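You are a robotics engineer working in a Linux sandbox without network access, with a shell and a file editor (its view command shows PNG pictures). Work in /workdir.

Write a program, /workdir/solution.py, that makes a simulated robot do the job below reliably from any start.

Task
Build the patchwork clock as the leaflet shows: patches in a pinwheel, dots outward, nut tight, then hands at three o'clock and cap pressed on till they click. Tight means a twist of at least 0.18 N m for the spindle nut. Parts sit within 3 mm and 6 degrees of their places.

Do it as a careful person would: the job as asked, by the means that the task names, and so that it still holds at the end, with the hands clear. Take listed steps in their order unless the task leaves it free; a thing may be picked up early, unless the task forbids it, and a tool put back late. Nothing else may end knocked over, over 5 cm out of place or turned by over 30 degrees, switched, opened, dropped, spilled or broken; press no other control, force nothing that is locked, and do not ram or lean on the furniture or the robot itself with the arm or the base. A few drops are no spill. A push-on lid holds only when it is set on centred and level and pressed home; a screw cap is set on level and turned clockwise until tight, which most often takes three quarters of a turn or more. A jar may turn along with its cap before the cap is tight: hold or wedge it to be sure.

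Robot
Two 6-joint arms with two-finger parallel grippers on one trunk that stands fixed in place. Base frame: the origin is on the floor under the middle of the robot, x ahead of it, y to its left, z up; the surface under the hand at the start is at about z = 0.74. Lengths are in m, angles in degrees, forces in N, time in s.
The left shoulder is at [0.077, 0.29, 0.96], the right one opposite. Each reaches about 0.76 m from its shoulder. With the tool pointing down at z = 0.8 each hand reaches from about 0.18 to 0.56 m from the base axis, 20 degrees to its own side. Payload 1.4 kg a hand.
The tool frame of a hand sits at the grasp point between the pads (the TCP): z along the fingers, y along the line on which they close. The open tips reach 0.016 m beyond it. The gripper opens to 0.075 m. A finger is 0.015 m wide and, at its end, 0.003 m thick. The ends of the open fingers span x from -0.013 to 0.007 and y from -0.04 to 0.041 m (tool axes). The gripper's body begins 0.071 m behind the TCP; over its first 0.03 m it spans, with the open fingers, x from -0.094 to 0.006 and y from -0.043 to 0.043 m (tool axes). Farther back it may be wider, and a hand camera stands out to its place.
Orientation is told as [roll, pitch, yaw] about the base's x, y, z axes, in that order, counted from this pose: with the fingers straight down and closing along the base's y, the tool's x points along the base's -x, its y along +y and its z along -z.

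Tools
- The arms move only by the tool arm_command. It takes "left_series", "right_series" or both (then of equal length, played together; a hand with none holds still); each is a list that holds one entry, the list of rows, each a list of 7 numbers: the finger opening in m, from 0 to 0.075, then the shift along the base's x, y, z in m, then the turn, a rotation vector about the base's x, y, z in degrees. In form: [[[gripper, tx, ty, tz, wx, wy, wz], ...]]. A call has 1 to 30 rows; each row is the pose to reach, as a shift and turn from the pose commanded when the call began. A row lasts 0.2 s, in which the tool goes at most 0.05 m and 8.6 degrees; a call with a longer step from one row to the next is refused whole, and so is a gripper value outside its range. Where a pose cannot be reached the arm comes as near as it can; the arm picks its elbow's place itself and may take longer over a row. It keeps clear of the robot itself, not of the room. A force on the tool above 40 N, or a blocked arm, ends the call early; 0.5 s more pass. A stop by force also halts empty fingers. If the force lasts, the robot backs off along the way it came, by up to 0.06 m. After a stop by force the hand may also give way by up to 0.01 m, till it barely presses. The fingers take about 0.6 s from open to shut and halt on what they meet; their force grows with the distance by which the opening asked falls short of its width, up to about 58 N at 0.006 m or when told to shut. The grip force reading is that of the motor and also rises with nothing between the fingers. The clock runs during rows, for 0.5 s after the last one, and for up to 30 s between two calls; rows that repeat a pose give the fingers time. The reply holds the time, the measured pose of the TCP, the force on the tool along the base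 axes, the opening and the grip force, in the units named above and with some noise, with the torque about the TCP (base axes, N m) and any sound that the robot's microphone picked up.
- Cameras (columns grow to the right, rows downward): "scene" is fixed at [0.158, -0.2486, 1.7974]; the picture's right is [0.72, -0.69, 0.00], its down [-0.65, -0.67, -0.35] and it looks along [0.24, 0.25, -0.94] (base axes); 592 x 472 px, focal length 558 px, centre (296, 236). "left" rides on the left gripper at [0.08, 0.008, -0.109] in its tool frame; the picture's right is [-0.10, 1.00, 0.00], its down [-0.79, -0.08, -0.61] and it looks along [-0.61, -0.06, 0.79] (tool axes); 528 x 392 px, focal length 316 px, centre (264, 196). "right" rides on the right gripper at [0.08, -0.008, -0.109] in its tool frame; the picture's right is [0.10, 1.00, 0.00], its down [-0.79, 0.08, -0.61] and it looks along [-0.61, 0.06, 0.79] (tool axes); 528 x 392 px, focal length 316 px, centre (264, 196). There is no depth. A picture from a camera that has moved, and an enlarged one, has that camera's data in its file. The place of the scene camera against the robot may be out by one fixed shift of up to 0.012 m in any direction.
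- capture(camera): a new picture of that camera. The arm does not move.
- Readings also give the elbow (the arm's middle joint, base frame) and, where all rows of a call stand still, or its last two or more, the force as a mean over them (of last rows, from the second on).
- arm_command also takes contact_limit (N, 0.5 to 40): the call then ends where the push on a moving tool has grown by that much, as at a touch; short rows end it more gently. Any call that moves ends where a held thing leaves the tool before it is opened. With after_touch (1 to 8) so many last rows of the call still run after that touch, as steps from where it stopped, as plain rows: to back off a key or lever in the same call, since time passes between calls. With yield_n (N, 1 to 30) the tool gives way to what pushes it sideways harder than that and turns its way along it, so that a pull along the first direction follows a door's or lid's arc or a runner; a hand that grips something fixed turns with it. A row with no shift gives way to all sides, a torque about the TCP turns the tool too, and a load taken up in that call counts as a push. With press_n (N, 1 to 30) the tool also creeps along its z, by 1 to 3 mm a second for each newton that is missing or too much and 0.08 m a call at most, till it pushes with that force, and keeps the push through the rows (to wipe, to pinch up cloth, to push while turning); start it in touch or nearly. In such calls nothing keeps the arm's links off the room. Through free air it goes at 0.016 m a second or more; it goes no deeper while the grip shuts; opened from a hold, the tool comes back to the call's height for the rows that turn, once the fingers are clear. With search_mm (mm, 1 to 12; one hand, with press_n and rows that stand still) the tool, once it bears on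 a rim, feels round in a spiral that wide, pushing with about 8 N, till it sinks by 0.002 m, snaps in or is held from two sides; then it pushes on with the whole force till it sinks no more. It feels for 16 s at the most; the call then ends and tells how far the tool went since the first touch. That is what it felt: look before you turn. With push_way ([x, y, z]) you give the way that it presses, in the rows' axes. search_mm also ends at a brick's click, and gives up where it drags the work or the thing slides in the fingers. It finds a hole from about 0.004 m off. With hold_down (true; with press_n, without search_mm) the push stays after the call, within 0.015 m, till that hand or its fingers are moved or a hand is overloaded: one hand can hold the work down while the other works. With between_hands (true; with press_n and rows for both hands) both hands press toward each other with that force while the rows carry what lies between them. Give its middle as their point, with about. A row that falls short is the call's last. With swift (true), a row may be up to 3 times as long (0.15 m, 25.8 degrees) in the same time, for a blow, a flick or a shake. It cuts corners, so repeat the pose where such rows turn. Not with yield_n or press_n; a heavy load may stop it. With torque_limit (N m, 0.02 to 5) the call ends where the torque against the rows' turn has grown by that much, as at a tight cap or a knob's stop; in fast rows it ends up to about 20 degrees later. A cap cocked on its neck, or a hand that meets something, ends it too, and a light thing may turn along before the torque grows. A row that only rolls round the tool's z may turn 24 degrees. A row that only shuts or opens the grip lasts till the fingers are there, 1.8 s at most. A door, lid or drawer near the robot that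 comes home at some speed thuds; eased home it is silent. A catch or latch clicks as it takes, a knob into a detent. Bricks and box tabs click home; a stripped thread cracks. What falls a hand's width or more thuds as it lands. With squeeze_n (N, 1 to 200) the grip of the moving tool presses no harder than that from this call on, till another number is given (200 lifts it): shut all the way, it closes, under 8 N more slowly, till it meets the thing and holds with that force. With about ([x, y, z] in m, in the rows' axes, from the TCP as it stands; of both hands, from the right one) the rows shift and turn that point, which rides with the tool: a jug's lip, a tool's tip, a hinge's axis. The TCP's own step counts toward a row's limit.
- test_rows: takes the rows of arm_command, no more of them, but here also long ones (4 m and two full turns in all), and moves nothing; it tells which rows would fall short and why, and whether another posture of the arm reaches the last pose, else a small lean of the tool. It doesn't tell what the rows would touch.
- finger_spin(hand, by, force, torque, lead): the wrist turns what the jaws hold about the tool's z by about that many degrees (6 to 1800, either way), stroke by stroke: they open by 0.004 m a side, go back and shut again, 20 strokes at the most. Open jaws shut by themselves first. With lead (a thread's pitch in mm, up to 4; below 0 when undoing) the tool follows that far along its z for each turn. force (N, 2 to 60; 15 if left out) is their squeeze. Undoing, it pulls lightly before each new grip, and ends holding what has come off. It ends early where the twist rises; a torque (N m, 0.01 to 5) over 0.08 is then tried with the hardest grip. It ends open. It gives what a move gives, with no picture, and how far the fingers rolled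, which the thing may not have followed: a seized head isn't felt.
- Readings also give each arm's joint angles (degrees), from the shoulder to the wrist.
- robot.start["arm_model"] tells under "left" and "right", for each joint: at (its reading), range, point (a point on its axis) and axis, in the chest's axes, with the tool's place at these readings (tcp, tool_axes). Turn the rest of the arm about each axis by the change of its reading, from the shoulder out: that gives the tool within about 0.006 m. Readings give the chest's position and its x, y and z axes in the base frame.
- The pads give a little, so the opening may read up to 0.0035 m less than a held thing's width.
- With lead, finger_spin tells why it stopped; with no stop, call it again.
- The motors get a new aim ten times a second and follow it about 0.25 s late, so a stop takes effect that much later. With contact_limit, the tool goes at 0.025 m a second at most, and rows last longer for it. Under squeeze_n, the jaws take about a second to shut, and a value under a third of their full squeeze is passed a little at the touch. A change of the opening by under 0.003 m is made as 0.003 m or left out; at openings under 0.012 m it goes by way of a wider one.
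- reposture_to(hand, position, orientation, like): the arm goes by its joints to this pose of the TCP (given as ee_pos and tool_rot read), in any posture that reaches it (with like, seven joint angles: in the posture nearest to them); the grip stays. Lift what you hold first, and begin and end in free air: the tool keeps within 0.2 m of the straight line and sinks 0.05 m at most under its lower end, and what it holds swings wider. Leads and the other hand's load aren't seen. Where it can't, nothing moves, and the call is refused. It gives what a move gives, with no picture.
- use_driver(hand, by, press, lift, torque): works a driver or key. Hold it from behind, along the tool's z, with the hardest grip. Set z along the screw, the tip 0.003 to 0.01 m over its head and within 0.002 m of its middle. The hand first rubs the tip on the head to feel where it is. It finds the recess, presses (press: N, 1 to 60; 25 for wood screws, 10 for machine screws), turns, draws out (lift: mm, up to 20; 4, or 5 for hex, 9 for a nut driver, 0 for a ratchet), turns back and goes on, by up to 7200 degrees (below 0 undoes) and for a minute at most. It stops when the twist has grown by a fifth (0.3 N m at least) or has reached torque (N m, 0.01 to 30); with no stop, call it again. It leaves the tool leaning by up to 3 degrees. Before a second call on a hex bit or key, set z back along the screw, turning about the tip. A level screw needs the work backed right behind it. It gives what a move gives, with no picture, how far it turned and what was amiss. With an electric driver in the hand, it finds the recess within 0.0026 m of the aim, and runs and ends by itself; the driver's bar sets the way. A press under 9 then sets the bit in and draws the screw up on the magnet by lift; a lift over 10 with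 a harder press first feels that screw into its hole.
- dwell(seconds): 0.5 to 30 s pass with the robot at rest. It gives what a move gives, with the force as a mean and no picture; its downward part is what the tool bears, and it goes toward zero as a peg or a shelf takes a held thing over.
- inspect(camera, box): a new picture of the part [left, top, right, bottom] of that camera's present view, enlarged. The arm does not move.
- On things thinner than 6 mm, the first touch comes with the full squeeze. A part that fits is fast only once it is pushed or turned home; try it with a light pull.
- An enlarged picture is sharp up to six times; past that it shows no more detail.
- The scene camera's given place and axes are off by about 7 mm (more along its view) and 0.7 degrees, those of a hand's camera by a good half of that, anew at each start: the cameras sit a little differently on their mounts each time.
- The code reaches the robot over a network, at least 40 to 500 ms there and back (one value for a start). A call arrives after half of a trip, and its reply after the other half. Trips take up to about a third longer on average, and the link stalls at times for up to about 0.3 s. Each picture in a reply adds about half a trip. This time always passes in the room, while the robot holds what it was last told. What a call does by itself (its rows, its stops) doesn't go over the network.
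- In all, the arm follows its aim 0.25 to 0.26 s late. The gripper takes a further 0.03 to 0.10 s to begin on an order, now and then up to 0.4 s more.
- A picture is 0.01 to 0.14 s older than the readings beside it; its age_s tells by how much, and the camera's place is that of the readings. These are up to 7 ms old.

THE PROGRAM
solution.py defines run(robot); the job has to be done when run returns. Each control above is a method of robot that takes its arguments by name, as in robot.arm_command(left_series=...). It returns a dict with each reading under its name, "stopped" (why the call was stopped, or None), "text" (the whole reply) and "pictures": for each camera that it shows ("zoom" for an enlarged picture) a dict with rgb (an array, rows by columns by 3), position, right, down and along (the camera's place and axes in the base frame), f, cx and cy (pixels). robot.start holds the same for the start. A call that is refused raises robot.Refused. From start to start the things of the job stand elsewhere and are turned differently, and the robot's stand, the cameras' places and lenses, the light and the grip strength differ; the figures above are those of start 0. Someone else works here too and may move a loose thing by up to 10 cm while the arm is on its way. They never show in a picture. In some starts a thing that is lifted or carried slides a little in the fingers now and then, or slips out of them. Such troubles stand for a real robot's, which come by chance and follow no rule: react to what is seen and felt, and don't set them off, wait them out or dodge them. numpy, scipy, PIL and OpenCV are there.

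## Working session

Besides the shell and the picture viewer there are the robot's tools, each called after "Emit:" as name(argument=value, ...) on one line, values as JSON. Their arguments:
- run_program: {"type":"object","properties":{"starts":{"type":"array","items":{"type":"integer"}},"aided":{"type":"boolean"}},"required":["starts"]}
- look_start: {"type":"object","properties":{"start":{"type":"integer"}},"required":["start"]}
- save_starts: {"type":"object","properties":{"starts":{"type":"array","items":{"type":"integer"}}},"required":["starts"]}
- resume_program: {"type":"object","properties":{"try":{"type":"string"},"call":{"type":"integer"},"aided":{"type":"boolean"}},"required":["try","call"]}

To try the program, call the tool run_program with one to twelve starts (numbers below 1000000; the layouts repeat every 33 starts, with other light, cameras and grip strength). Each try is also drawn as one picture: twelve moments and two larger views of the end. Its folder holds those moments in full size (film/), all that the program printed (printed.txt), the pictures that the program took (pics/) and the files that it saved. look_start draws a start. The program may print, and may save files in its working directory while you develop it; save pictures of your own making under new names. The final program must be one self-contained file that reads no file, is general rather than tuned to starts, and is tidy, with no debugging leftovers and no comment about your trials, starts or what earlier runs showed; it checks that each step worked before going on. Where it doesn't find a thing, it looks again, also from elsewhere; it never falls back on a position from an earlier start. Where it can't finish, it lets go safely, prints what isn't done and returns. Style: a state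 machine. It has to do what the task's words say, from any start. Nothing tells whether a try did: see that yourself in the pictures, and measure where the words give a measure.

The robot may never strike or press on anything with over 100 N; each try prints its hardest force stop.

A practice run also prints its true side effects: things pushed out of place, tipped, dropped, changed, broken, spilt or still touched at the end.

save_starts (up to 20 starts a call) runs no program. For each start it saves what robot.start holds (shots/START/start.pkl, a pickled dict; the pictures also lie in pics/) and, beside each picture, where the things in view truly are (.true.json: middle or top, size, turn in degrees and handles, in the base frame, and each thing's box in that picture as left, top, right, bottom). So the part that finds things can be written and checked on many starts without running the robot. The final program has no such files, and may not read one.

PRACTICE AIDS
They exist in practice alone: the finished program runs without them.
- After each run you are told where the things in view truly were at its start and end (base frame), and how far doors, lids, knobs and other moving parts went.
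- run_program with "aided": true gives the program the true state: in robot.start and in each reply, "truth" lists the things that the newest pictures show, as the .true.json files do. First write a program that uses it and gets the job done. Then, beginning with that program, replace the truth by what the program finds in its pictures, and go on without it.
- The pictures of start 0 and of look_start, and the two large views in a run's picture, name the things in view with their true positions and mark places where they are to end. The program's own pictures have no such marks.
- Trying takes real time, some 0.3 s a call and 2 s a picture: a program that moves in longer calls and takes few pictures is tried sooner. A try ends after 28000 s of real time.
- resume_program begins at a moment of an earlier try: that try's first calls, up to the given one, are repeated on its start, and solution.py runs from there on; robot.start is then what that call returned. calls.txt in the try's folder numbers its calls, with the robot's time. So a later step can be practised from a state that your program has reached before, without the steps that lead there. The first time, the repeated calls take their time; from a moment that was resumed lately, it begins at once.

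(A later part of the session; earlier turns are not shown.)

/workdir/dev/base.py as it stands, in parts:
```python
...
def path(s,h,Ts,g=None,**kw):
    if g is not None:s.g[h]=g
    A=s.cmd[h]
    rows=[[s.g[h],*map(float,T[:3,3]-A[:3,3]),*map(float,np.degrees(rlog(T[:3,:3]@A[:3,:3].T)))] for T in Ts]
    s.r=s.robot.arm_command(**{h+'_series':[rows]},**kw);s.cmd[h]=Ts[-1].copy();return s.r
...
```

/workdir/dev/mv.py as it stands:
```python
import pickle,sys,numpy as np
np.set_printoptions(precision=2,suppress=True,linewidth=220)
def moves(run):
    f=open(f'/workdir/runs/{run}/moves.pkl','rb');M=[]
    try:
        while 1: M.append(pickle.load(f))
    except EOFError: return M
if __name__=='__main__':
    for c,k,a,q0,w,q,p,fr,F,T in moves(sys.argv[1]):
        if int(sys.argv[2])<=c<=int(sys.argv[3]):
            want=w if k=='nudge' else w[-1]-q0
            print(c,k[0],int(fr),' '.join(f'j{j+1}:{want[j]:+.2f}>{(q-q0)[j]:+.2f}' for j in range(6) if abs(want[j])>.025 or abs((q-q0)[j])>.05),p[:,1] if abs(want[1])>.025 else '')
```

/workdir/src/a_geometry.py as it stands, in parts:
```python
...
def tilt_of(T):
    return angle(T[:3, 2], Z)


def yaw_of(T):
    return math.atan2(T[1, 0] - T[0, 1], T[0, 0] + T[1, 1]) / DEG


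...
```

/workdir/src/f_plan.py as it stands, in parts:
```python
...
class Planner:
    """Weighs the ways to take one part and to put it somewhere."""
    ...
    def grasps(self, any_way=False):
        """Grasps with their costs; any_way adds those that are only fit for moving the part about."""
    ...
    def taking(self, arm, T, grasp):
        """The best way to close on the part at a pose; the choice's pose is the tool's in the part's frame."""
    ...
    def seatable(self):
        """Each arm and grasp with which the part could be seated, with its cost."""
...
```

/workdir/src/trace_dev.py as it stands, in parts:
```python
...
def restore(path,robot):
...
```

```bash
cd /workdir/dev && cat > cp.py <<'EOF'
from mv import *
import glob,os
for d in sorted(glob.glob(f'/workdir/runs/{sys.argv[1]}_*')):
    M=moves(os.path.basename(d));o=[]
    for arm in('left','right'):
        N=[(w,q-q0,q0[2]) for c,k,a,q0,w,q,p,fr,F,T in M if k=='nudge' and a==arm and fr and abs(w[2])<.025]
        fr=[p for c,k,a,q0,w,q,p,fr,F,T in M if k=='glide' and a==arm][-1]
        s=f'{arm[0]} fr2 {fr[0,1]:.1f} {fr[1,1]:.1f} fr3 {fr[0,2]:.1f} {fr[1,2]:.1f} '
        for sg in(1,0,-1):
            x=np.array([(d[2],d[1]-w[1]) for w,d,_ in N if np.sign(w[1])*(abs(w[1])>.025)==sg]).reshape(-1,2)
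            if len(x): s+=f'[{sg:+d} n{len(x)} j3 {x[:,0].mean():+.2f}~{x[:,0].std():.2f}]'
        o.append(s)
    print(d.split('start')[1],' || '.join(o))
EOF
python3 cp.py 028
```

```text
10 l fr2 1.4 1.9 fr3 0.9 1.6 [+1 n15 j3 +0.03~0.05][+0 n11 j3 -0.02~0.05][-1 n2 j3 -0.02~0.00] || r fr2 1.7 1.8 fr3 0.8 1.6 [+1 n44 j3 -0.03~0.25][+0 n52 j3 +0.01~0.06][-1 n25 j3 +0.07~0.24]
11 l fr2 1.5 1.6 fr3 0.9 1.2 [+1 n57 j3 +0.00~0.09][+0 n26 j3 +0.00~0.04][-1 n20 j3 +0.01~0.05] || r fr2 1.4 1.2 fr3 0.7 1.4 [+1 n29 j3 +0.00~0.21][+0 n32 j3 -0.01~0.09][-1 n13 j3 +0.03~0.10]
12 l fr2 1.9 1.7 fr3 1.1 1.0 [+1 n47 j3 -0.03~0.34][+0 n28 j3 +0.07~0.25][-1 n15 j3 +0.29~0.74] || r fr2 1.3 1.3 fr3 0.7 1.3 [+1 n19 j3 +0.01~0.16][+0 n31 j3 -0.02~0.13][-1 n7 j3 +0.22~0.22]
13 l fr2 1.5 1.5 fr3 1.0 1.2 [+1 n32 j3 +0.02~0.08][+0 n32 j3 -0.00~0.03][-1 n9 j3 -0.01~0.04] || r fr2 1.5 1.3 fr3 0.9 1.8 [+1 n34 j3 -0.01~0.12][+0 n32 j3 +0.01~0.13][-1 n11 j3 +0.04~0.08]
14 l fr2 1.4 1.7 fr3 1.1 1.4  || r fr2 1.7 2.1 fr3 0.9 1.0 [+1 n11 j3 +0.03~0.11][+0 n19 j3 +0.01~0.06][-1 n8 j3 +0.01~0.01]
15 l fr2 1.3 1.4 fr3 1.2 1.5 [+1 n15 j3 +0.02~0.08][+0 n25 j3 -0.02~0.09][-1 n9 j3 +0.07~0.14] || r fr2 1.4 2.0 fr3 1.1 1.3 [+1 n46 j3 +0.05~0.13][+0 n49 j3 +0.01~0.04][-1 n9 j3 +0.13~0.26]
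16 l fr2 1.3 1.6 fr3 1.0 1.1 [+1 n14 j3 -0.33~0.73][+0 n22 j3 +0.02~0.08][-1 n11 j3 -0.30~0.72] || r fr2 0.7 3.6 fr3 0.3 2.2 [+1 n47 j3 -0.16~0.60][+0 n35 j3 +0.07~0.44][-1 n56 j3 +0.47~0.75]
17 l fr2 1.6 1.7 fr3 0.8 1.3 [+1 n53 j3 +0.00~0.08][+0 n57 j3 -0.01~0.08][-1 n23 j3 +0.10~0.22] || r fr2 1.6 1.5 fr3 0.8 1.3 [+1 n15 j3 +0.07~0.13][+0 n25 j3 +0.00~0.03][-1 n5 j3 -0.01~0.02]
18 l fr2 1.6 1.6 fr3 0.8 1.4 [+1 n53 j3 -0.03~0.18][+0 n49 j3 +0.02~0.09][-1 n20 j3 +0.01~0.03] || r fr2 1.3 1.3 fr3 0.7 1.6 [+1 n6 j3 +0.02~0.07][+0 n7 j3 +0.01~0.02]
23 l fr2 1.2 1.4 fr3 1.1 1.2  || r fr2 1.7 2.1 fr3 0.8 1.2 [+1 n20 j3 +0.01~0.03][+0 n10 j3 +0.01~0.04][-1 n8 j3 -0.00~0.04]
24 l fr2 1.5 1.5 fr3 0.6 1.6 [+1 n48 j3 +0.01~0.22][+0 n38 j3 +0.01~0.04][-1 n17 j3 -0.04~0.32] || r fr2 1.8 2.0 fr3 1.1 1.9 [+1 n20 j3 +0.04~0.08][+0 n59 j3 +0.02~0.10][-1 n15 j3 +0.12~0.30]
9 l fr2 1.6 1.9 fr3 0.8 1.4 [+1 n50 j3 +0.02~0.07][+0 n54 j3 -0.01~0.10][-1 n18 j3 -0.02~0.08] || r fr2 1.2 1.4 fr3 0.9 1.1 [+1 n30 j3 +0.03~0.17][+0 n37 j3 -0.04~0.21][-1 n9 j3 +0.03~0.05]
```

```bash
cd /workdir/dev && cat > cp2.py <<'EOF'
from mv import *
import glob,os,itertools
for d in sorted(glob.glob(f'/workdir/runs/{sys.argv[1]}_*')):
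    M=[m for m in moves(os.path.basename(d)) if m[1]=='nudge' and abs(m[4][2])<.025];eps=[]
    for m in M:
        if eps and m[0]-eps[-1][-1][0]<8: eps[-1].append(m)
        else: eps.append([m])
    for e in eps:
        s=np.array([m[5][2]-m[3][2] for m in e])
        if (abs(s)>.4).sum()>=2: print(d.split('start')[1],e[0][0],e[0][2][0],e[0][3].round(0),' '.join(f"{'+' if m[4][1]>.025 else '-' if m[4][1]<-.025 else 'o'}{x:+.1f}" for m,x in zip(e,s))[:100])
EOF
python3 cp2.py 028
```

```text
10 324 r [11. 71. 41. 65. -1. -9.] -+0.0 --0.0 -+0.7 --0.2 +-0.0 ++0.0 +-1.5 --0.1 -+0.0
11 1292 r [41. 58. 46. 61.  3.  3.] o+0.0 ++0.1 o-0.2 -+0.0 o+0.1 o+0.0 ++0.3 o-0.0 o-0.0 +-0.5 -+0.2 -+0.4 -+0.2
12 1143 l [-53.  79.  28.  52. -38. -61.] o+1.4 -+2.9
12 1170 l [-58.  71.  41.  41. -18. -34.] -+0.9 ++0.2 +-0.1 ++0.2 ++0.1 ++0.4 +-0.9 ++0.3 +-0.8 ++0.0 ++0.0 +-0.2 +-1.8 ++0.2
15 255 r [  4.  60.  59.  41.  -1. -10.] o-0.0 ++0.1 +-0.1 -+0.8 -+0.2 -+0.2 ++0.5 +-0.1
15 313 r [ 20.  67.  47.  38. -15. -32.] o-0.0 ++0.5 ++0.5 o+0.0
16 272 r [  4.  65.  50.  39. -10. -33.] o+0.0 ++0.0 ++0.0 -+1.0 o+0.4 -+0.8 -+0.6 o+0.3
16 655 l [-1. 60. 54. 56.  9. 49.] ++0.0 o-0.0 o+0.3 +-0.9 +-0.0 --0.2 -+1.2 --0.2 --1.1 --0.7 --0.1 --0.7 +-2.7 --1.7 +-0.8
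16 788 r [33. 65. 32. 66.  2. -8.] o+0.6 -+0.7 +-0.7 o+2.1 ++0.4
16 816 r [34. 65. 40. 68. 17. 76.] -+0.0 -+1.6 -+0.5 ++0.9 -+0.0 --0.2 -+1.1 -+0.4 --0.0 --0.1
16 848 r [34. 64. 43. 65. 17. 71.] --0.0 --0.0 --0.9 +-1.1 o-1.1 ++0.1 +-0.0 ++0.0
16 876 r [34. 64. 42. 66. 17. 71.] +-0.1 --0.9 +-0.4 +-2.5 o-0.6 +-1.8 +-0.9 +-0.2 ++1.4 -+0.5
16 924 r [34. 65. 42. 67. 17. 76.] -+0.4 -+0.9 -+2.2 -+3.1 -+1.3 -+1.0 -+0.1 -+0.0 -+0.0 -+0.3
16 956 r [34. 64. 41. 67. 17. 76.] ++0.2 ++0.1 +-0.1 +-0.4 o-0.3 ++0.6
16 996 r [34. 65. 39. 70. 17. 86.] +-0.1 -+2.3 -+0.2 -+0.8 -+1.7 -+0.7 --0.0 -+0.3 -+1.0 -+0.1 -+0.3 -+0.0 +-0.4
16 1032 r [34. 64. 45. 63. 17. 70.] -+1.8 -+1.4 -+0.2 -+0.5 -+0.3 -+0.5 -+0.2 o+0.4 -+0.6 --0.6 +-1.1 +-0.0 ++0.0
17 733 l [ 9. 63. 51. 67. 12. 73.] -+0.0 +-0.0 -+0.4 -+0.6 -+0.7 -+0.2
24 150 r [20. 69. 41. 48. 17. 44.] o-0.0 o+0.5 -+0.4 -+0.2 -+1.2 o+0.1 o-0.1
24 1252 l [-31.  64.  44.  60.  18.  59.] +-0.0 -+0.0 --0.9 +-1.0 +-0.1
9 279 r [36. 65. 43. 66. 16. 56.] o-0.0 +-0.1 o-0.8 o+0.1 o+0.2 ++0.1 o-0.0 o+0.1 ++0.3 o-0.4 +-0.2 o-0.5 o+0.0 o+0.1 o+0.2 o-0.2 o+0.
```

```bash
cd /workdir/dev && cat > e1.py <<'EOF'
from picof import *
for run,call in (('028_start14',331),('028_start23',405)):
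    job,_=restore(glob.glob(f'/workdir/runs/{run}/ck/{call:04d}_plan.pkl')[0],None);part=job.part;b=job.bench
    P=Planner(b,job.arms,part);print(run,part.name,part.T[:3,3],yaw_of(part.T),tilt_of(part.T),'slabs',[(s.T[:3,3],round(yaw_of(s.T))) for s in b.slabs])
    print('seatable',len(P.seatable),[(round(c,1),a.name) for c,a,g in P.seatable[:4]],'places',P.free_places,'stages',len(P.stages))
    tk=[P.taking(a,part.T,g).cost for a in job.arms for c,g in P.grasps(True)];print(np.sort(tk)[:8])
    print([(p.name,p.T[:2,3].round()) for p in b.parts if p.T is not None])
EOF
python3 e1.py; cd ..; dev/tr 028_start12 1013 1223 'plan |seat|RESULT|TROUBLE|identify min|approach |held|staging|righting|set down' 150 | grep -v "STATE\|identify.* 0.[34]" | head -60
```

```text
028_start14 strip 3 [ 692.9  -113.76  752.83] -71.03229025618754 42.305142649888246 slabs [(array([472., 252., 746.]), -3), (array([ 478., -216.,  746.]), -4), (array([ 383.23, -209.37,  753.  ]), -4)]
seatable 42 [(np.float64(0.1), 'left'), (np.float64(0.2), 'left'), (np.float64(0.3), 'right'), (np.float64(0.5), 'right')] places [array([280.,   0., 740.]), array([280.,  80., 740.]), array([280., -80., 740.])] stages 35
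[inf inf inf inf inf inf inf inf]
[('strip 3', array([ 693., -114.])), ('strip 4', array([ 546., -305.])), ('red patch', array([411., 176.])), ('teal patch', array([379., 317.])), ('yellow patch', array([509., 167.])), ('blue patch', array([557., 336.])), ('nut', array([ 461., -214.])), ('hour hand', array([ 429., -127.])), ('minute hand', array([ 310., -238.])), ('cap', array([ 441., -295.]))]
028_start23 strip 4 [699.74 -88.29 749.13] 99.17634737250978 42.34889124192689 slabs [(array([488., 248., 746.]), -1), (array([ 476., -202.,  746.]), -3), (array([ 381.13, -197.03,  753.  ]), -3)]
seatable 36 [(np.float64(0.1), 'left'), (np.float64(0.2), 'right'), (np.float64(0.2), 'left'), (np.float64(0.3), 'right')] places [array([ 280., -120.,  740.]), array([280., 200., 740.]), array([ 280., -200.,  740.])] stages 33
[inf inf inf inf inf inf inf inf]
[('strip 4', array([700., -88.])), ('red patch', array([412., 182.])), ('teal patch', array([355., 284.])), ('yellow patch', array([516., 200.])), ('blue patch', array([554., 328.])), ('nut', array([ 442., -203.])), ('hour hand', array([ 390., -111.])), ('minute hand', array([ 341., -269.])), ('cap', array([ 431., -304.]))]
[1013] RESULT hour hand True 0.80 0.87 [-0.04 0.62 0.92 0.22 -0.09 -0.03]
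[1013] plan none
[1013] TROUBLE there is no way to take the minute hand
[1019] identify minute hand False 0.63 0.81 34.45 [358. 32.32 796.57] 33.65
[1019] identify minute hand True 0.57 0.75 45.86 [401.12 41.81 790.16] 32.90
[1020] plan left 0.59 open 31.70 [-0.26 0. 17.89] q [-26.31 29.36 117.47 11.69 -24.66 65.75] pitch 6.00
[1027] identify minute hand False 0.79 0.70 29.51 [355.9 114.25 776.74] 65.50
[1027] identify minute hand True 0.79 0.70 29.51 [355.9 114.25 776.74] 65.50
[1028] plan left 10.54 open 20.92 [8.27 -9. 6.99] q [-46.41 36.53 105.06 35.02 17.73 -43.32] pitch -12.33
[1031] approach 0.56 [0. 0. 0. -1.23 9.51 4.74] [1.17 1.74 0.78 0. 0. 0.] 4.14
[1064] TROUBLE the left arm does not get to where it should
[1069] identify minute hand False 0.96 0.80 0.22 [351.43 -209.04 740.36] 0.26
[1069] identify minute hand True 0.96 0.80 0.03 [351.49 -209.4 740.13] 0.22
[1069] plan none
[1069] TROUBLE there is no way to take the minute hand
[1075] identify minute hand False 0.63 0.66 42.89 [349.22 26.9 800.24] 33.10
[1075] identify minute hand True 0.64 0.66 46.79 [392.17 39.99 790.94] 31.58
[1077] plan none
[1077] TROUBLE there is no way to take the minute hand
[1081] identify minute hand False 0.67 1.00 50.07 [384.76 34.97 794.53] 34.24
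[1081] plan left 1.37 open 31.89 [-0.24 -0.11 17.89] q [-30.13 28.78 112.93 12.64 -34.16 -52.58] pitch 6.00
[1088] identify minute hand False 0.94 1.00 1.05 [352.09 -211.1 741.06] 0.09
[1088] identify minute hand True 0.94 1.00 1.04 [352.09 -211.15 741.05] 0.08
[1089] plan right 16.52 open 21.88 [3.33 0.71 18.43] q [7.86 21.55 137.48 4.97 26.79 55.94] pitch 30.00
[1094] approach 0.78 [0. 0. 0. -0. -0. 0.12] [-1.8 0.02 -2.2 -1.08 0.43 0.] 11.40
[1127] TROUBLE the right arm does not get to where it should
[1132] identify minute hand False 0.59 0.59 37.68 [403.75 53.95 781.59] 29.85
[1134] identify minute hand False 0.84 1.00 -1.07 [350.36 -211.85 739.03] 0.75
[1134] identify minute hand True 0.84 1.00 -1.08 [350.36 -211.85 739.03] 0.74
[1134] plan left 22.25 open 21.70 [-5.06 0. 17.59] q [-54.02 77.63 33.25 46.77 -37.9 -61.02] pitch 42.00
[1140] approach 0.84 [0. 0. 0. -0. -0. 0.05] [3.85 -2.69 4.02 -0.72 0.06 -0.] 11.40
[1148] TROUBLE a straight move is out of reach
[1156] identify minute hand False 0.62 0.77 38.13 [358.77 32.85 795.83] 35.11
[1156] identify minute hand True 0.61 0.80 36.46 [358.48 31.58 796.73] 34.77
[1156] plan left 1.49 open 31.89 [-0.24 0.11 17.89] q [-27.12 28.95 117.45 7.21 -27.36 36.04] pitch 6.00
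[1164] plan left 17.01 open 21.89 [-3.08 -1.44 18.43] q [-58.49 72.1 41.84 37.98 -17.55 -33.83] pitch 30.00
[1167] approach 0.92 [0. 0. 0. -0. 0. -0.27] [-0.8 -3.13 3.91 -1.03 -0.13 -0.] 11.71
[1200] TROUBLE the left arm does not get to where it should
[1208] identify minute hand True 0.63 0.71 37.62 [358.82 30.88 797.39] 34.36
[1208] plan left 2.11 open 31.70 [-0.26 0. 17.89] q [-26.41 29.22 117.76 10.2 -25.19 62.28] pitch 6.00
[1216] identify minute hand False 0.54 0.79 64.19 [365.83 -10.65 815.51] 119.25
[1217] identify minute hand False 0.66 0.87 34.28 [335.93 17.79 785.1] 113.46
[1217] identify minute hand True 0.66 0.87 34.28 [335.93 17.79 785.1] 113.46
[1219] identify minute hand False 0.50 0.73 41.86 [424.22 42.43 789.74] 86.37
[1219] identify minute hand True 0.50 0.73 41.86 [424.22 42.43 789.74] 86.37
[1220] plan none
[1220] TROUBLE there is no way to take the minute hand
```

```bash
cd /workdir; wc src/*.py; cat src/g_job.py
```

```text
   159    581   4329 src/a_geometry.py
   239   1428  11294 src/b_shapes.py
   345   2289  18285 src/c_vision.py
   295   1811  14448 src/d_arm.py
   323   2191  17886 src/e_world.py
   295   2048  15475 src/f_plan.py
   628   3343  30141 src/g_job.py
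    80    319   4964 src/trace_dev.py
  2364  14010 116822 total
from f_plan import *  #DEV


# ---------------------------------------------------------------- the job

SQUEEZE = 50
MOST_ATTEMPTS = 12
MOST_TROUBLES = 50
MOST_STROKES = 45
STIFF_TWIST = 0.12
TIGHT_READING = 0.5  # N m; the reading holds up to 0.2 N m of the wrist's own friction
REVIEW_VIEWS = [(240, 0, 0, -15), (240, 70, 0, -5), (240, -70, 0, -5)]
CALIBRATION_VIEWS = [(330, 0, 0, 0), (280, 55, 8, 10), (290, 80, -12, -5), (270, 5, 0, 25),
                     (280, -55, -8, 10), (290, -80, 12, -5)]


class Job:
    """A state machine: each state is a method that does one step and returns the next state."""

    def __init__(self, robot):
        self.robot, self.bench = robot, Bench()
        self.arms = [Arm(robot, "left"), Arm(robot, "right")]
        self.arm = self.arms[0]     # the arm at work; the other one is parked
        self.part = None            # the part whose turn it is
        self.choice = None          # what the planner chose for the present step
        self.sighted = None         # the part's pose as the working arm sees it
        self.held = None            # the part's pose in the tool's frame while it is gripped
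        self.depth_error = 0.0      # how much farther from the camera it is than it seems
        self.ledge = None           # the height over its seat that it is about to pass
        self.clock = None           # the clock's pose as the working arm saw it last
        self.misses = self.troubles = self.strokes = 0

    def run(self, state):
        while state:
            checkpoint(self, state)  #DEV
            try:
                state = state()
            except (Trouble, self.robot.Refused) as trouble:
                note("TROUBLE", trouble)  #DEV
                print(f"While in state '{state.__name__}': {trouble}")
                self.troubles += 1
                state = self.recover if self.troubles < MOST_TROUBLES + 5 else self.report

    # Moving about

    def use(self, arm):
        """Parks the other arm if it was at work."""
        if self.arm is not arm:
            self.travel(self.arm.rest)
        self.arm = arm

    def rising(self, q):
        """Joint angles from q upward until the gripper and its load clear everything on the table."""
        arm, path = self.arm, [q]
        corners = gripper_corners(arm.width)
        if self.held is not None:
            corners = np.r_[corners, apply(self.held, self.part.shape.corners)]
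        for _ in range(20):
            tool = arm.tool_at(path[-1])
            points = apply(tool, corners)
            apart = 0 if self.bench.clock is None else norm((points - self.bench.clock[:3, 3])[:, :2], axis=1)
            lack = (np.interp(apart, (130, 200), (TABLE + 112, TABLE + 65)) - points[:, 2]).max()
            if lack < 2:
                break
            rise = min(lack, 20)
            q = arm.joints_for(shifted(tool, rise * Z))
            if q is None:
                q = path[-1] + np.eye(6)[1] * rise / jacobian(arm.side, path[-1], tool[:3, 3])[2, 1]
            path.append(q)
        return path

    def rise(self):
        path = self.rising(self.arm.q)[1:]
        if path:
            self.arm.glide(path)

    def travel(self, goal):
        if goal is None:
            raise Trouble("a pose is out of reach")
        up, down = self.rising(self.arm.q), self.rising(goal)
        across = [self.rising(q)[-1] for q in self.arm.spaced(up[-1], down[-1:], 34, 6)]
        self.arm.glide(up[1:] + across + down[-2::-1], 38)
        self.arm.synchronise()

    def steer(self, measure, tolerance, tries=14):
        """Corrects the arm until measure() gives a point and an error within the tolerance."""
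        tolerance = np.array(tolerance, float)
        for ease in np.linspace(0.2, 2, tries).clip(1):
            point, error = measure()
            note("  steer", error)  #DEV
            if (np.abs(error) < ease * tolerance).all():
                return
            self.arm.correct(point, error, tolerance)
        raise Trouble(f"the {self.arm.name} arm does not get to where it should")

    def tip_error(self, goal):
        """The point between the fingertips, and its step to where it is at a pose of the tool."""
        tips = pose(p=12 * Z)
        return apply(self.arm.tool, 12 * Z), step_between(self.arm.tool @ tips, goal @ tips)

    def look_at(self, arm, target, *how):
        q = viewpoint(arm, np.array(target, float), *how)
        if q is not None:
            self.use(arm)
            if self.held is None:
                arm.opening = WIDE_OPEN
            self.travel(q)
        return q is not None

    def let_go(self, opening, way):
        self.arm.open_to(opening)
        self.held = None
        self.arm.line_to(shifted(self.arm.tool, way), 6, free=False)

    # Seeing at close range

    def see_held(self, slack=1.0):
        """Checks that the part is still in the fingers, and notes how it sits there."""
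        arm, part = self.arm, self.part
        if arm.width < width_across(part, inv(self.held)) - 7:
            raise Trouble(f"the {part.name} is not in the fingers")
        part.last_seen = arm.tool[:3, 3]
        fit = self.bench.close_look(arm, part, arm.tool @ self.held, slack + 0.5)
        pivot = pose(p=apply(self.held, part.hub))
        for swing in (20, -20, 40, -40, 60, -60, 80, -80):
            if fit.score < 0.45:
                T = arm.tool @ pivot @ pose(ry(swing)) @ inv(pivot) @ self.held
                fit = max(fit, followed(fit.view, part.shape, T, 8, (6, 10)), key=by_score)
        note("  held", fit.score, fit.share_seen, step_between(self.held, arm.mount @ fit.T), "w", arm.width)  #DEV
        if fit.score < 0.35:
            raise Trouble(f"the {part.name} does not sit in the fingers as it should")
        held = part.turned_like(arm.mount @ fit.T, self.held)
        sight, slip = arm.mount[:3, :3] @ unit(fit.T[:3, 3]), apply(held, part.hub) - apply(self.held, part.hub)
        believable = math.inf if slack > 1 else 0.15 + 2 * norm(np.cross(sight, slip))
        self.held = shifted(held, sight * (np.clip(slip @ sight, -believable, believable) - slip @ sight))

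    def see_clock(self):
        """Notes the clock's pose as the working arm's camera sees it now."""
        view = self.arm.look()
        if self.held is not None:
            view.gripper = view.gripper + self.part.shape.hulls(inv(self.arm.mount) @ self.held)
        fit = self.bench.track_clock(view, 3) or self.bench.track_clock(view, 10) or self.bench.find_clock(view)
        if not fit:
            self.bench.clock_lost = True
            raise Trouble("the clock is not where it was")
        self.clock = fit.in_room

    def see_seated(self, part, seat):
        """Looks at a seat; gives the part's fit there and whether it sits in it."""
        fit, into_clock = self.bench.close_look(self.arm, part, self.clock @ seat, 4), inv(self.clock)
        keep("seated " + part.name, view=fit.view, T=fit.T, clock=self.clock, seat=seat)  #DEV
        sits = fit.score > 0.4 and part.sits(into_clock @ fit.in_room, seat, (into_clock @ self.arm.camera)[:3, 3])
        note("RESULT", part.name, sits, fit.score, fit.share_seen, step_between(seat, part.turned_like(into_clock @ fit.in_room, seat)))  #DEV
        return fit, sits

    def see_nut(self):
        """The height of the nut on the spindle."""
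        part = self.part
        T = self.clock @ pose(p=Z * np.clip(part.T[2, 3] - self.clock[2, 3], 19, 27))
        fit = self.bench.close_look(self.arm, part, T, 6)
        if fit.score < 0.35:
            raise Trouble("the nut is not on the spindle")
        seen, eye = apply(inv(self.clock), np.array([fit.in_room[:3, 3], self.arm.camera[:3, 3]]))
        sight = seen - eye
        height = seen[2] - sight[2] * (seen[:2] @ sight[:2]) / (sight[:2] @ sight[:2])
        note("  nut", fit.score, seen, height, tilt_of(inv(self.clock) @ fit.in_room), "clock", self.clock[:3, 3], yaw_of(self.clock))  #DEV
        part.T = self.clock @ pose(p=height * Z)
        return height

    def unconfirmed(self, seats):
        """Looks at the clock from several sides; gives those of some parts that are never seen in their seats."""
        seats = dict(seats)
        for arm, how in itertools.product(sorted(self.arms, key=lambda arm: arm is not self.arm), REVIEW_VIEWS):
            if seats and self.look_at(arm, self.bench.clock[:3, 3] + 20 * Z, *how):
                self.see_clock()
                seats = {part: seat for part, seat in seats.items() if not self.see_seated(part, seat)[1]}
        return list(seats)

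    def seek_clock(self, arm):
        places = [] if self.bench.clock is None else [self.bench.clock[:2, 3]]
        places += itertools.product((450, 570, 330), (50, 200, -100))
        for swing, place in itertools.product((0, 40), places):
            if self.look_at(arm, (*place, CLOCK_FLOOR), 350, swing) and self.bench.find_clock(arm.look()):
                return
        raise Trouble("the clock is nowhere to be seen")

    def seat_error(self):
        """The step of the held part's foot to its seat, in the clock's frame."""
        foot = pose(p=Z * self.part.foot)
        here = inv(self.clock) @ shifted(self.arm.tool @ self.held, self.depth_error * self.sight())
        return step_between(here @ foot, self.part.turned_like(self.choice.T, here) @ foot)

    def foot(self):
        return apply(self.arm.tool @ self.held, Z * self.part.foot)

    def sight(self):
        return unit(self.foot() - self.arm.camera[:3, 3])

    # States: getting to know the bench

    def begin(self):
        for arm in self.arms:
            arm.synchronise()
            arm.glide([arm.rest])
        return self.calibrate

    def calibrate(self):
        """Learns each camera's mount from its fingers, and the joints' offsets from views of the clock."""
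        bench, sightings = self.bench, []
        for arm in self.arms:
            self.seek_clock(arm)
            nominal, tips = inv(arm.mount), []
            for how in CALIBRATION_VIEWS:
                if self.look_at(arm, bench.clock[:3, 3], *how):
                    view = arm.look()
                    clock = bench.find_clock(view)
                    if clock:
                        bench.note_tab(clock)
                        sightings.append((arm, arm.q, clock.T))
                    view.blockers = []
                    fingers = Fit(view, fingers_shape(arm.width), nominal, 8, (6, 0.2))
                    if fingers.score > 0.6:
                        tips.append(fingers.T[:3, 3])
                        arm.mount = inv(pose(nominal[:3, :3], np.median(tips, axis=0)))
            note("mount", len(tips), np.median(tips, axis=0) - nominal[:3, 3], np.std(tips, axis=0))  #DEV
        misfit = fit_offsets(self.arms, sightings)
        quarters = bench.tab_votes.argmax()
        arm, q, T = sightings[-1]
        bench.clock = levelled(arm.tool_at(q) @ arm.mount @ T) @ pose(rz(90 * quarters))
        bench.tab_votes = np.roll(bench.tab_votes, -quarters)
        note("calibrated", len(sightings), misfit, bench.tab_votes, bench.clock[:3, 3], yaw_of(bench.clock))  #DEV
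        if misfit > 14 + 3 * self.troubles or bench.tab_votes[0] < bench.tab_votes[1:].max() + 1:
            raise Trouble("the views of the clock do not agree")
        return self.survey

    def survey(self):
        """Maps the boards and the parts on either side of the clock."""
        bench = self.bench
        for arm in reversed(self.arms):
            for ahead in (-120, -20, 70):
                if self.look_at(arm, bench.clock[:3, 3] + (ahead, 230 * arm.side, -20), 340):
                    bench.note_boards(bench.scan(arm))
        bench.map_boards()
        for part in bench.parts:
            if part.T is not None:
                part.T = bench.rested(part, part.T)
        dump_world(self)  #DEV
        return self.choose

    # States: taking a part

    def choose(self):
        """Takes up the leaflet's next step."""
        self.part = part = next((part for part in self.bench.parts if part.seat is None), None)
        self.part = part = next((p for p in self.bench.parts if p.seat is None and p.kind not in TR["skip"]), None)  #DEV
        if part is None:
            return self.review
        part.attempts += 1
        note("PART", part.name, part.attempts)  #DEV
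        if part.attempts > MOST_ATTEMPTS or self.troubles > MOST_TROUBLES:
            return self.finish
        return self.find if part.T is None else self.plan

    def find(self):
        """Searches the table for the part, beginning where it was last known to be."""
        part, bench = self.part, self.bench
        last = part.last_seen
        if last is None:
            last = bench.clock[:3, 3] + Y * (230 if part.kind == "patch" else -230)
        grid = np.array(list(itertools.product((230, 360, 490, 620), (-450, -280, -100, 100, 280, 450))))
        grid = grid[np.argsort(norm(grid - last[:2], axis=1))]
        looks = [(last[:2], 240, swing) for swing in (0, 50, -50)]
        looks += [(place, 300, swing) for swing in (0, 45) for place in grid]
        for place, distance, swing in looks:
            arm = self.arm if self.arm.side * place[1] > -40 else self.arms[int(place[1] < 0)]
            if self.look_at(arm, (*place, TABLE + 10), distance, swing):
                bench.scan(arm, part)
                if part.T is not None:
                    return self.plan
        print(f"The {part.name} is nowhere to be seen.")
        return self.finish

    def plan(self):
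        part, bench = self.part, self.bench
        seat = bench.seat_near(part)
        if seat is not None and not self.unconfirmed({part: seat}):
            part.T, part.seat = None, seat
            return self.choose
        if part.kind == "nut" and bench.threaded(part, part.T) and part.T[2, 3] < bench.clock[2, 3] + 34:
            return self.regrip
        self.choice = Planner(bench, self.arms, part).first_grasp()
        tell_choice(self, "plan", self.choice, part.T)  #DEV
        if self.choice.arm is None:
            part.lose()
            raise Trouble(f"there is no way to take the {part.name}")
        return self.approach

    def approach(self):
        """Hovers over the part and checks that it, and what lies round it, are where they were."""
        part, bench, choice = self.part, self.bench, self.choice
        arm, planned, tool = choice.arm, part.T, part.T @ choice.T
        self.use(arm)
        arm.opening = choice.opening if bench.over_clock(planned[:3, 3], 30) else WIDE_OPEN
        part.failed_grasps.append((arm.name, choice.T))
        self.travel(arm.joints_for(shifted(tool, way_out(tool))))
< truncated lines 316-326 >
...                                               way_out(tool))
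        note("approach", fit.score, change, step_between(part.T, self.sighted), crowding)  #DEV
        if norm(change[:3]) > 10 or norm(change[3:]) > 12 or crowding > choice.cost + 2:
            self.rise()
            return self.choose
        return self.pick

    def pick(self):
        """Lowers the open fingers round the part by sight, grips it and lifts it."""
        arm, part, grasp = self.arm, self.part, self.choice.T
        rise, R, threaded = way_out(part.T @ grasp), part.T[:3, :3], self.bench.threaded(part, part.T)

        def goal(share):
            lying = rz(yaw_of(self.sighted @ inv(part.T))) @ R
            return shifted(pose(lying, apply(self.sighted, part.hub) - lying @ part.hub) @ grasp, rise * share)

        def measure(share):
            fit = self.bench.close_look(arm, part, self.sighted, 2, (2, 1.5))
            if fit.score < 0.5:
                fit = self.bench.close_look(arm, part, self.sighted, 9 if share else 4)
            if fit.score > 0.4:
                self.sighted = part.turned_like(fit.in_room, part.T)
            elif share:
                raise Trouble(f"the {part.name} is not where it was")
            return self.tip_error(goal(share))

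        above = (apply(part.T, part.body)[:, 2].max() - apply(part.T @ grasp, 16 * Z)[2] + 7) / rise[2]
        arm.opening = self.choice.opening
        arm.line_to(goal(above))
        self.steer(lambda: measure(above), (1.5, 1.5, 3, 2, 2, 2))
        arm.line_to(goal(0.08), 6, free=False)
        self.steer(lambda: measure(0), (1, 1, 0.9, 2.5, 2.5, 1.5))
        held = inv(arm.tool) @ self.sighted
        closing = held[:3, :3] @ part.across(grasp[:3, 1])
        centred = turn_onto(closing, Y) @ held[:3, :3]
        self.held = pose(centred, apply(held, part.hub) * (1, 0, 1) - centred @ part.hub)
        self.depth_error, self.misses = 0.0, 0
        part.lose()
        arm.grip(SQUEEZE)
        if threaded:
            self.choice = replace(self.choice, T=part.seats[0])
            self.see_held(4)
            self.see_clock()
            return self.align
        part.fastened = False
        arm.line_to(shifted(arm.tool, 0.8 * rise), free=False)
        self.see_held(4)
        part.failed_grasps.pop()
        return self.carry

    def carry(self):
        """Decides from the way the part sits in the fingers whether it can go to its seat."""
        planner, grasp = Planner(self.bench, self.arms, self.part), inv(self.held)
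        seating, detour = planner.seating(self.arm, grasp), RELAY_COST * (1 + self.part.relays)
        seating.cost += planner.unfitness(grasp)
        tell_choice(self, "seating", seating, None)  #DEV
        if seating.cost > (planner.seatable[0][0] if planner.seatable else 0) + detour:
            self.choice = planner.staging(self.arm, grasp)
            tell_choice(self, "staging", self.choice, None)  #DEV
            if min(self.choice.cost, seating.cost) == math.inf:
                self.choice = planner.righting(self.arm, grasp)
                tell_choice(self, "righting", self.choice, None)  #DEV
            if self.choice.cost + detour < seating.cost:
                return self.set_down
        if seating.cost == math.inf:
            raise Trouble(f"there is nowhere to put the {self.part.name}")
        self.choice = seating
        return self.bring

    def set_down(self):
        """Sets the part on the table, to be taken again in a better way."""
        arm, part, place = self.arm, self.part, self.choice.T
        tool = place @ inv(self.held)
        tool[2, 3] += max(0, TABLE + 0.5 - apply(tool, gripper_corners(arm.width))[:, 2].min())
        rise = way_out(tool)
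        self.travel(arm.joints_for(shifted(tool, rise)))
        if arm.width < width_across(part, inv(self.held)) - 7:
            raise Trouble(f"the {part.name} is not in the fingers")
        part.last_seen = tool[:3, 3]
        arm.line_to(shifted(tool, 10 * Z), 8, free=False)
        arm.line_to(shifted(tool, -7 * Z), 3, free=False)
        landed = arm.tool @ self.held
        note("set down", step_between(place, landed), arm.force)  #DEV
        self.let_go(self.choice.opening, rise)
        if tilt_of(place) < 1:
            part.T = pose(rz(yaw_of(landed)), (*landed[:2, 3], place[2, 3]))
        part.relays += 1
        return self.choose

    # States: putting it in its place

    def bring(self):
        """Carries the part to a pose over its seat, clear of the spindle."""
        hover = self.bench.clock @ self.part.above(self.choice.T) @ inv(self.held)
        self.travel(self.arm.joints_for(hover))
        self.see_held(4)
        self.see_clock()
        change = step_between(hover, self.bench.clock @ self.part.above(self.choice.T) @ inv(self.held))
        if norm(change[:3]) > 15 or norm(change[3:]) > 7:
            raise Trouble(f"the clock has moved, or the {self.part.name} has slid in the fingers")
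        self.see_held(1.2)
        return self.align

    def align(self):
        """Steers the part by sight to just above the next ledge that it has to pass."""
        arm, part, seat = self.arm, self.part, self.choice.T
        hover, eased, caught, before = 1.5, 0.0, 0, math.inf
        hunch = rz(137 * self.misses) @ X * 0.5 * math.sqrt(max(self.misses - 2, 0))
        for _ in range(40):
            error = self.seat_error()
            self.ledge, play = part.next_ledge(-error[2])
            gap, drift = -error[2] - self.ledge, arm.sinking(self.foot()) @ self.clock[:3, :3] * (1, 1, 0)

            def way_to(gap):
                lead = drift * min(gap + play - 0.3, hover + 1.5)
                return error[:3] + (part.above(seat, self.ledge + gap) - seat)[:3, 3] - lead + hunch

            aside, far = norm(way_to(gap)), max(gap - hover - 1.5, 0)
            note("  seat", error, "ledge", self.ledge, "gap", gap, "aside", aside, "F", arm.force)  #DEV
            if norm(error[3:5]) > 9:
                raise Trouble(f"the {part.name} has turned in the fingers")
            if gap < -PASSED:
                return self.lower
            allowed = 0.25 + play / 3 + eased + 0.15 * far
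            aligned = aside < allowed and np.abs(error[3:]).max() < 1.1 + allowed
            if aligned and not far or part.kind == "nut" and -error[2] < part.ledges[-1][0] - 0.7:
                return self.insert
            eased += 0.04 * (not far)
            caught, before = (caught + 1) * (abs(aside - before) < 0.1 * aside), aside
            if caught > 1 and not far:
                hover = min(max(hover, gap) + 0.6, 3.5)
            error[:3] = way_to(max(0.3 * gap if aligned else gap + 1.2 * (caught > 0 and far > 0), hover))
            slack, tilt = 0.6 * allowed, 0.7 if gap > 6 else 1.2
            arm.correct(self.foot(), (error.reshape(2, 3) @ self.clock[:3, :3].T).ravel(),
                        np.array([slack, slack, 0.9 + far / 6, tilt, tilt, 0.8]), gap > 0.5 and caught < 2)
            if caught or gap < 0.5:
                self.see_held()
            self.see_clock()
        raise Trouble(f"the {part.name} does not come into line with its seat")

    def insert(self):
        """Lets the part sink past the ledge; if it lands on it, that tells the error of its seen depth."""
        part, gap = self.part, -self.seat_error()[2] - self.ledge
        if self.arm.sink(self.foot(), max(gap, 1), 2) < gap + PASSED + 0.7:
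            self.arm.sink(self.foot(), 0, 5 if part.on_spindle else 3)
        self.see_held()
        self.see_clock()
        gap = -self.seat_error()[2] - self.ledge
        note("  insert", self.seat_error(), "gap", gap, "depth", self.depth_error, "sight", self.sight() @ self.bench.clock[:3, :3])  #DEV
        if part.kind == "nut" and self.ledge + gap < part.ledges[-1][0] + (1 if self.misses else -0.6):
            return self.screw
        if gap > -PASSED:
            self.misses += 1
            self.depth_error -= 0.7 * np.clip(gap, -2, 2) / self.sight()[2] * part.on_spindle
            if self.misses > 9:
                raise Trouble(f"the {part.name} does not go in")
        return self.align

    def lower(self):
        """Slides the part down its pocket or its step of the spindle, turning it true."""
        part, before = self.part, math.inf
        low_enough = 3.5 if part.kind in FASTENED else 0.8
        for _ in range(8):
            error = self.seat_error()
            note("  lower", error)  #DEV
            height, turn_needed = -error[2], error[5]
            if (height < low_enough or height > before - 0.4) and abs(turn_needed) < 1.5:
                break
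            self.arm.correct(self.foot(), np.r_[-self.clock[:3, 2] * max(height - 4, 0), 0, 0, turn_needed],
                             np.array([0.3, 0.3, 0.5, 1, 1, 0.8]), False)
            self.arm.sink(self.foot(), 1, 4)
            self.see_held()
            self.see_clock()
            before = height
        return {"nut": self.screw, "hand": self.click, "cap": self.click}.get(part.kind, self.release)

    def screw(self):
        """Turns the nut by one stroke of the wrist, or until it grows stiff."""
        arm, hub = self.arm, apply(self.arm.tool @ self.held, self.part.hub)
        self.strokes += 1
        try:
            arm.bear_along(arm.circling(hub, 6, 40) or [arm.q], hub, 4, torque_limit=STIFF_TWIST)
        except Stopped:
            note("stroke stopped", self.strokes, arm.q, arm.torque)  #DEV
            return self.tighten
        note("stroke", self.strokes, arm.q, "lag", arm.aim - arm.q, arm.force, arm.torque, "w", arm.width, "dp", apply(arm.tool @ self.held, self.part.hub) - hub)  #DEV
        return self.regrip

    def regrip(self):
        """Lets go of the nut, turns the wrist back and takes hold again by sight."""
        part = self.part
        if self.held is not None:
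            part.T = self.arm.tool @ self.held
            self.let_go(50, 10 * Z)
        if self.strokes > MOST_STROKES:
            return self.finish
        self.choice = min((longest_stroke(arm, part, part.T[:3, 3]) for arm in self.arms),
                          key=lambda choice: choice.cost + 4 * (choice.arm is not self.arm))
        arm, grasp = self.choice.arm, self.choice.T
        if arm is None:
            raise Trouble("the nut is out of reach")
        self.use(arm)
        arm.opening = self.choice.opening
        self.travel(arm.joints_for(shifted(grasp, part.T[:3, 3] + STROKE_HOVER * Z)))
        self.see_clock()
        height = self.see_nut()

        def measure():
            self.see_clock()
            return self.tip_error(goal())

        def goal():
            return self.clock @ pose(rz(-yaw_of(self.clock)), height * Z) @ grasp

        arm.line_to(goal(), 6, free=False)
        self.steer(measure, (1.2, 1.2, 0.9, 2.5, 2.5, 6))
        self.held, self.choice.T = inv(arm.tool) @ self.clock @ pose(p=height * Z), part.seats[0]
        self.held[1, 3] = self.depth_error = 0.0
        part.lose()
        arm.grip(SQUEEZE)
        return self.screw

    def tighten(self):
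        """Turns the nut on in small steps, bearing down so that the clock stays put, until the twist is enough."""
        arm, hub = self.arm, apply(self.arm.tool @ self.held, self.part.hub)
        for q in arm.circling(hub, 2, 14):
            arm.bear_along([q], hub, 9)
            note("  tighten", arm.q[5], "lag", arm.aim - arm.q, arm.force, arm.torque, "w", arm.width)  #DEV
            if arm.twist > TIGHT_READING:
                self.part.fastened = True
                return self.release
        return self.screw

    def click(self):
        """Presses harder and harder until the part is heard to snap on."""
        for force in (10, 18, 25, 31):
            if not self.arm.clicked:
                self.arm.sink(self.foot(), 1, force)
                note("  click", force, self.arm.clicked, self.seat_error())  #DEV
        return self.release

    def release(self):
        """Lets go, and checks from above that the part sits in its place."""
        arm, part = self.arm, self.part
        part.fastened |= arm.clicked and part.kind in ("hand", "cap")
        left_at = inv(self.clock) @ arm.tool @ self.held
        self.let_go(self.choice.opening, 20 * Z)
        self.rise()
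        arm.open_to(WIDE_OPEN)
        self.see_clock()
        fit, sits = self.see_seated(part, self.choice.T)
        if sits and (part.fastened or part.kind not in FASTENED):
            part.seat = self.choice.T
            return self.choose
        fit = max(fit, self.bench.close_look(arm, part, self.clock @ left_at, 4), key=by_score)
        if fit.score > 0.45:
            part.T = self.bench.clock @ inv(self.clock) @ fit.in_room
        return self.choose

    # States: troubles and the end

    def recover(self):
        """Brings the arm clear after a step has failed, and picks up the work again."""
        arm, part, bench = self.arm, self.part, self.bench
        if not bench.slabs:
            return self.calibrate if self.troubles < 8 else self.finish
        if self.held is not None and arm.width < 1:
            self.held = None
            arm.open_to(self.choice.opening)
        if self.held is not None and bench.threaded(part, arm.tool @ self.held):
            return self.release
        self.rise()
        if bench.clock_lost:
            self.seek_clock(arm)
        if self.held is None:
            if part is not None and part.seat is None:
                part.lose()
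            return self.choose
        part.attempts += 1
        try:
            self.see_held(8)
            if part.attempts % 4 and self.troubles < MOST_TROUBLES:
                return self.carry
        except Trouble:
            self.held = pose(self.held[:3, :3], 12 * Z - self.held[:3, :3] @ part.hub)
        self.choice = Planner(bench, self.arms, part).righting(arm, inv(self.held))
        return self.set_down if self.choice.arm else self.finish

    def review(self):
        """Checks every part of the finished clock once more."""
        for part in self.unconfirmed({part: part.seat for part in self.bench.parts if part.seat is not None}):
            part.lose()
        return self.finish

    def finish(self):
        """Parks the arm, after laying on the table anything that it still holds."""
        arm = self.arm
        self.travel(arm.rest)
        if self.held is not None:
            points = np.r_[gripper_corners(arm.width), apply(self.held, self.part.shape.corners)]
            height = apply(arm.tool, points)[:, 2].min() - TABLE
            arm.line_to(shifted(arm.tool, -height * Z), 8, free=False)
            self.let_go(WIDE_OPEN, height * Z)
        return self.report

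    def report(self):
        undone = [part.name for part in self.bench.parts if part.seat is None]
        print("Not done: " + ", ".join(undone) + "." if undone else "The clock is built.")


def run(robot):
    job = Job(robot)
    job.run(job.begin)
```

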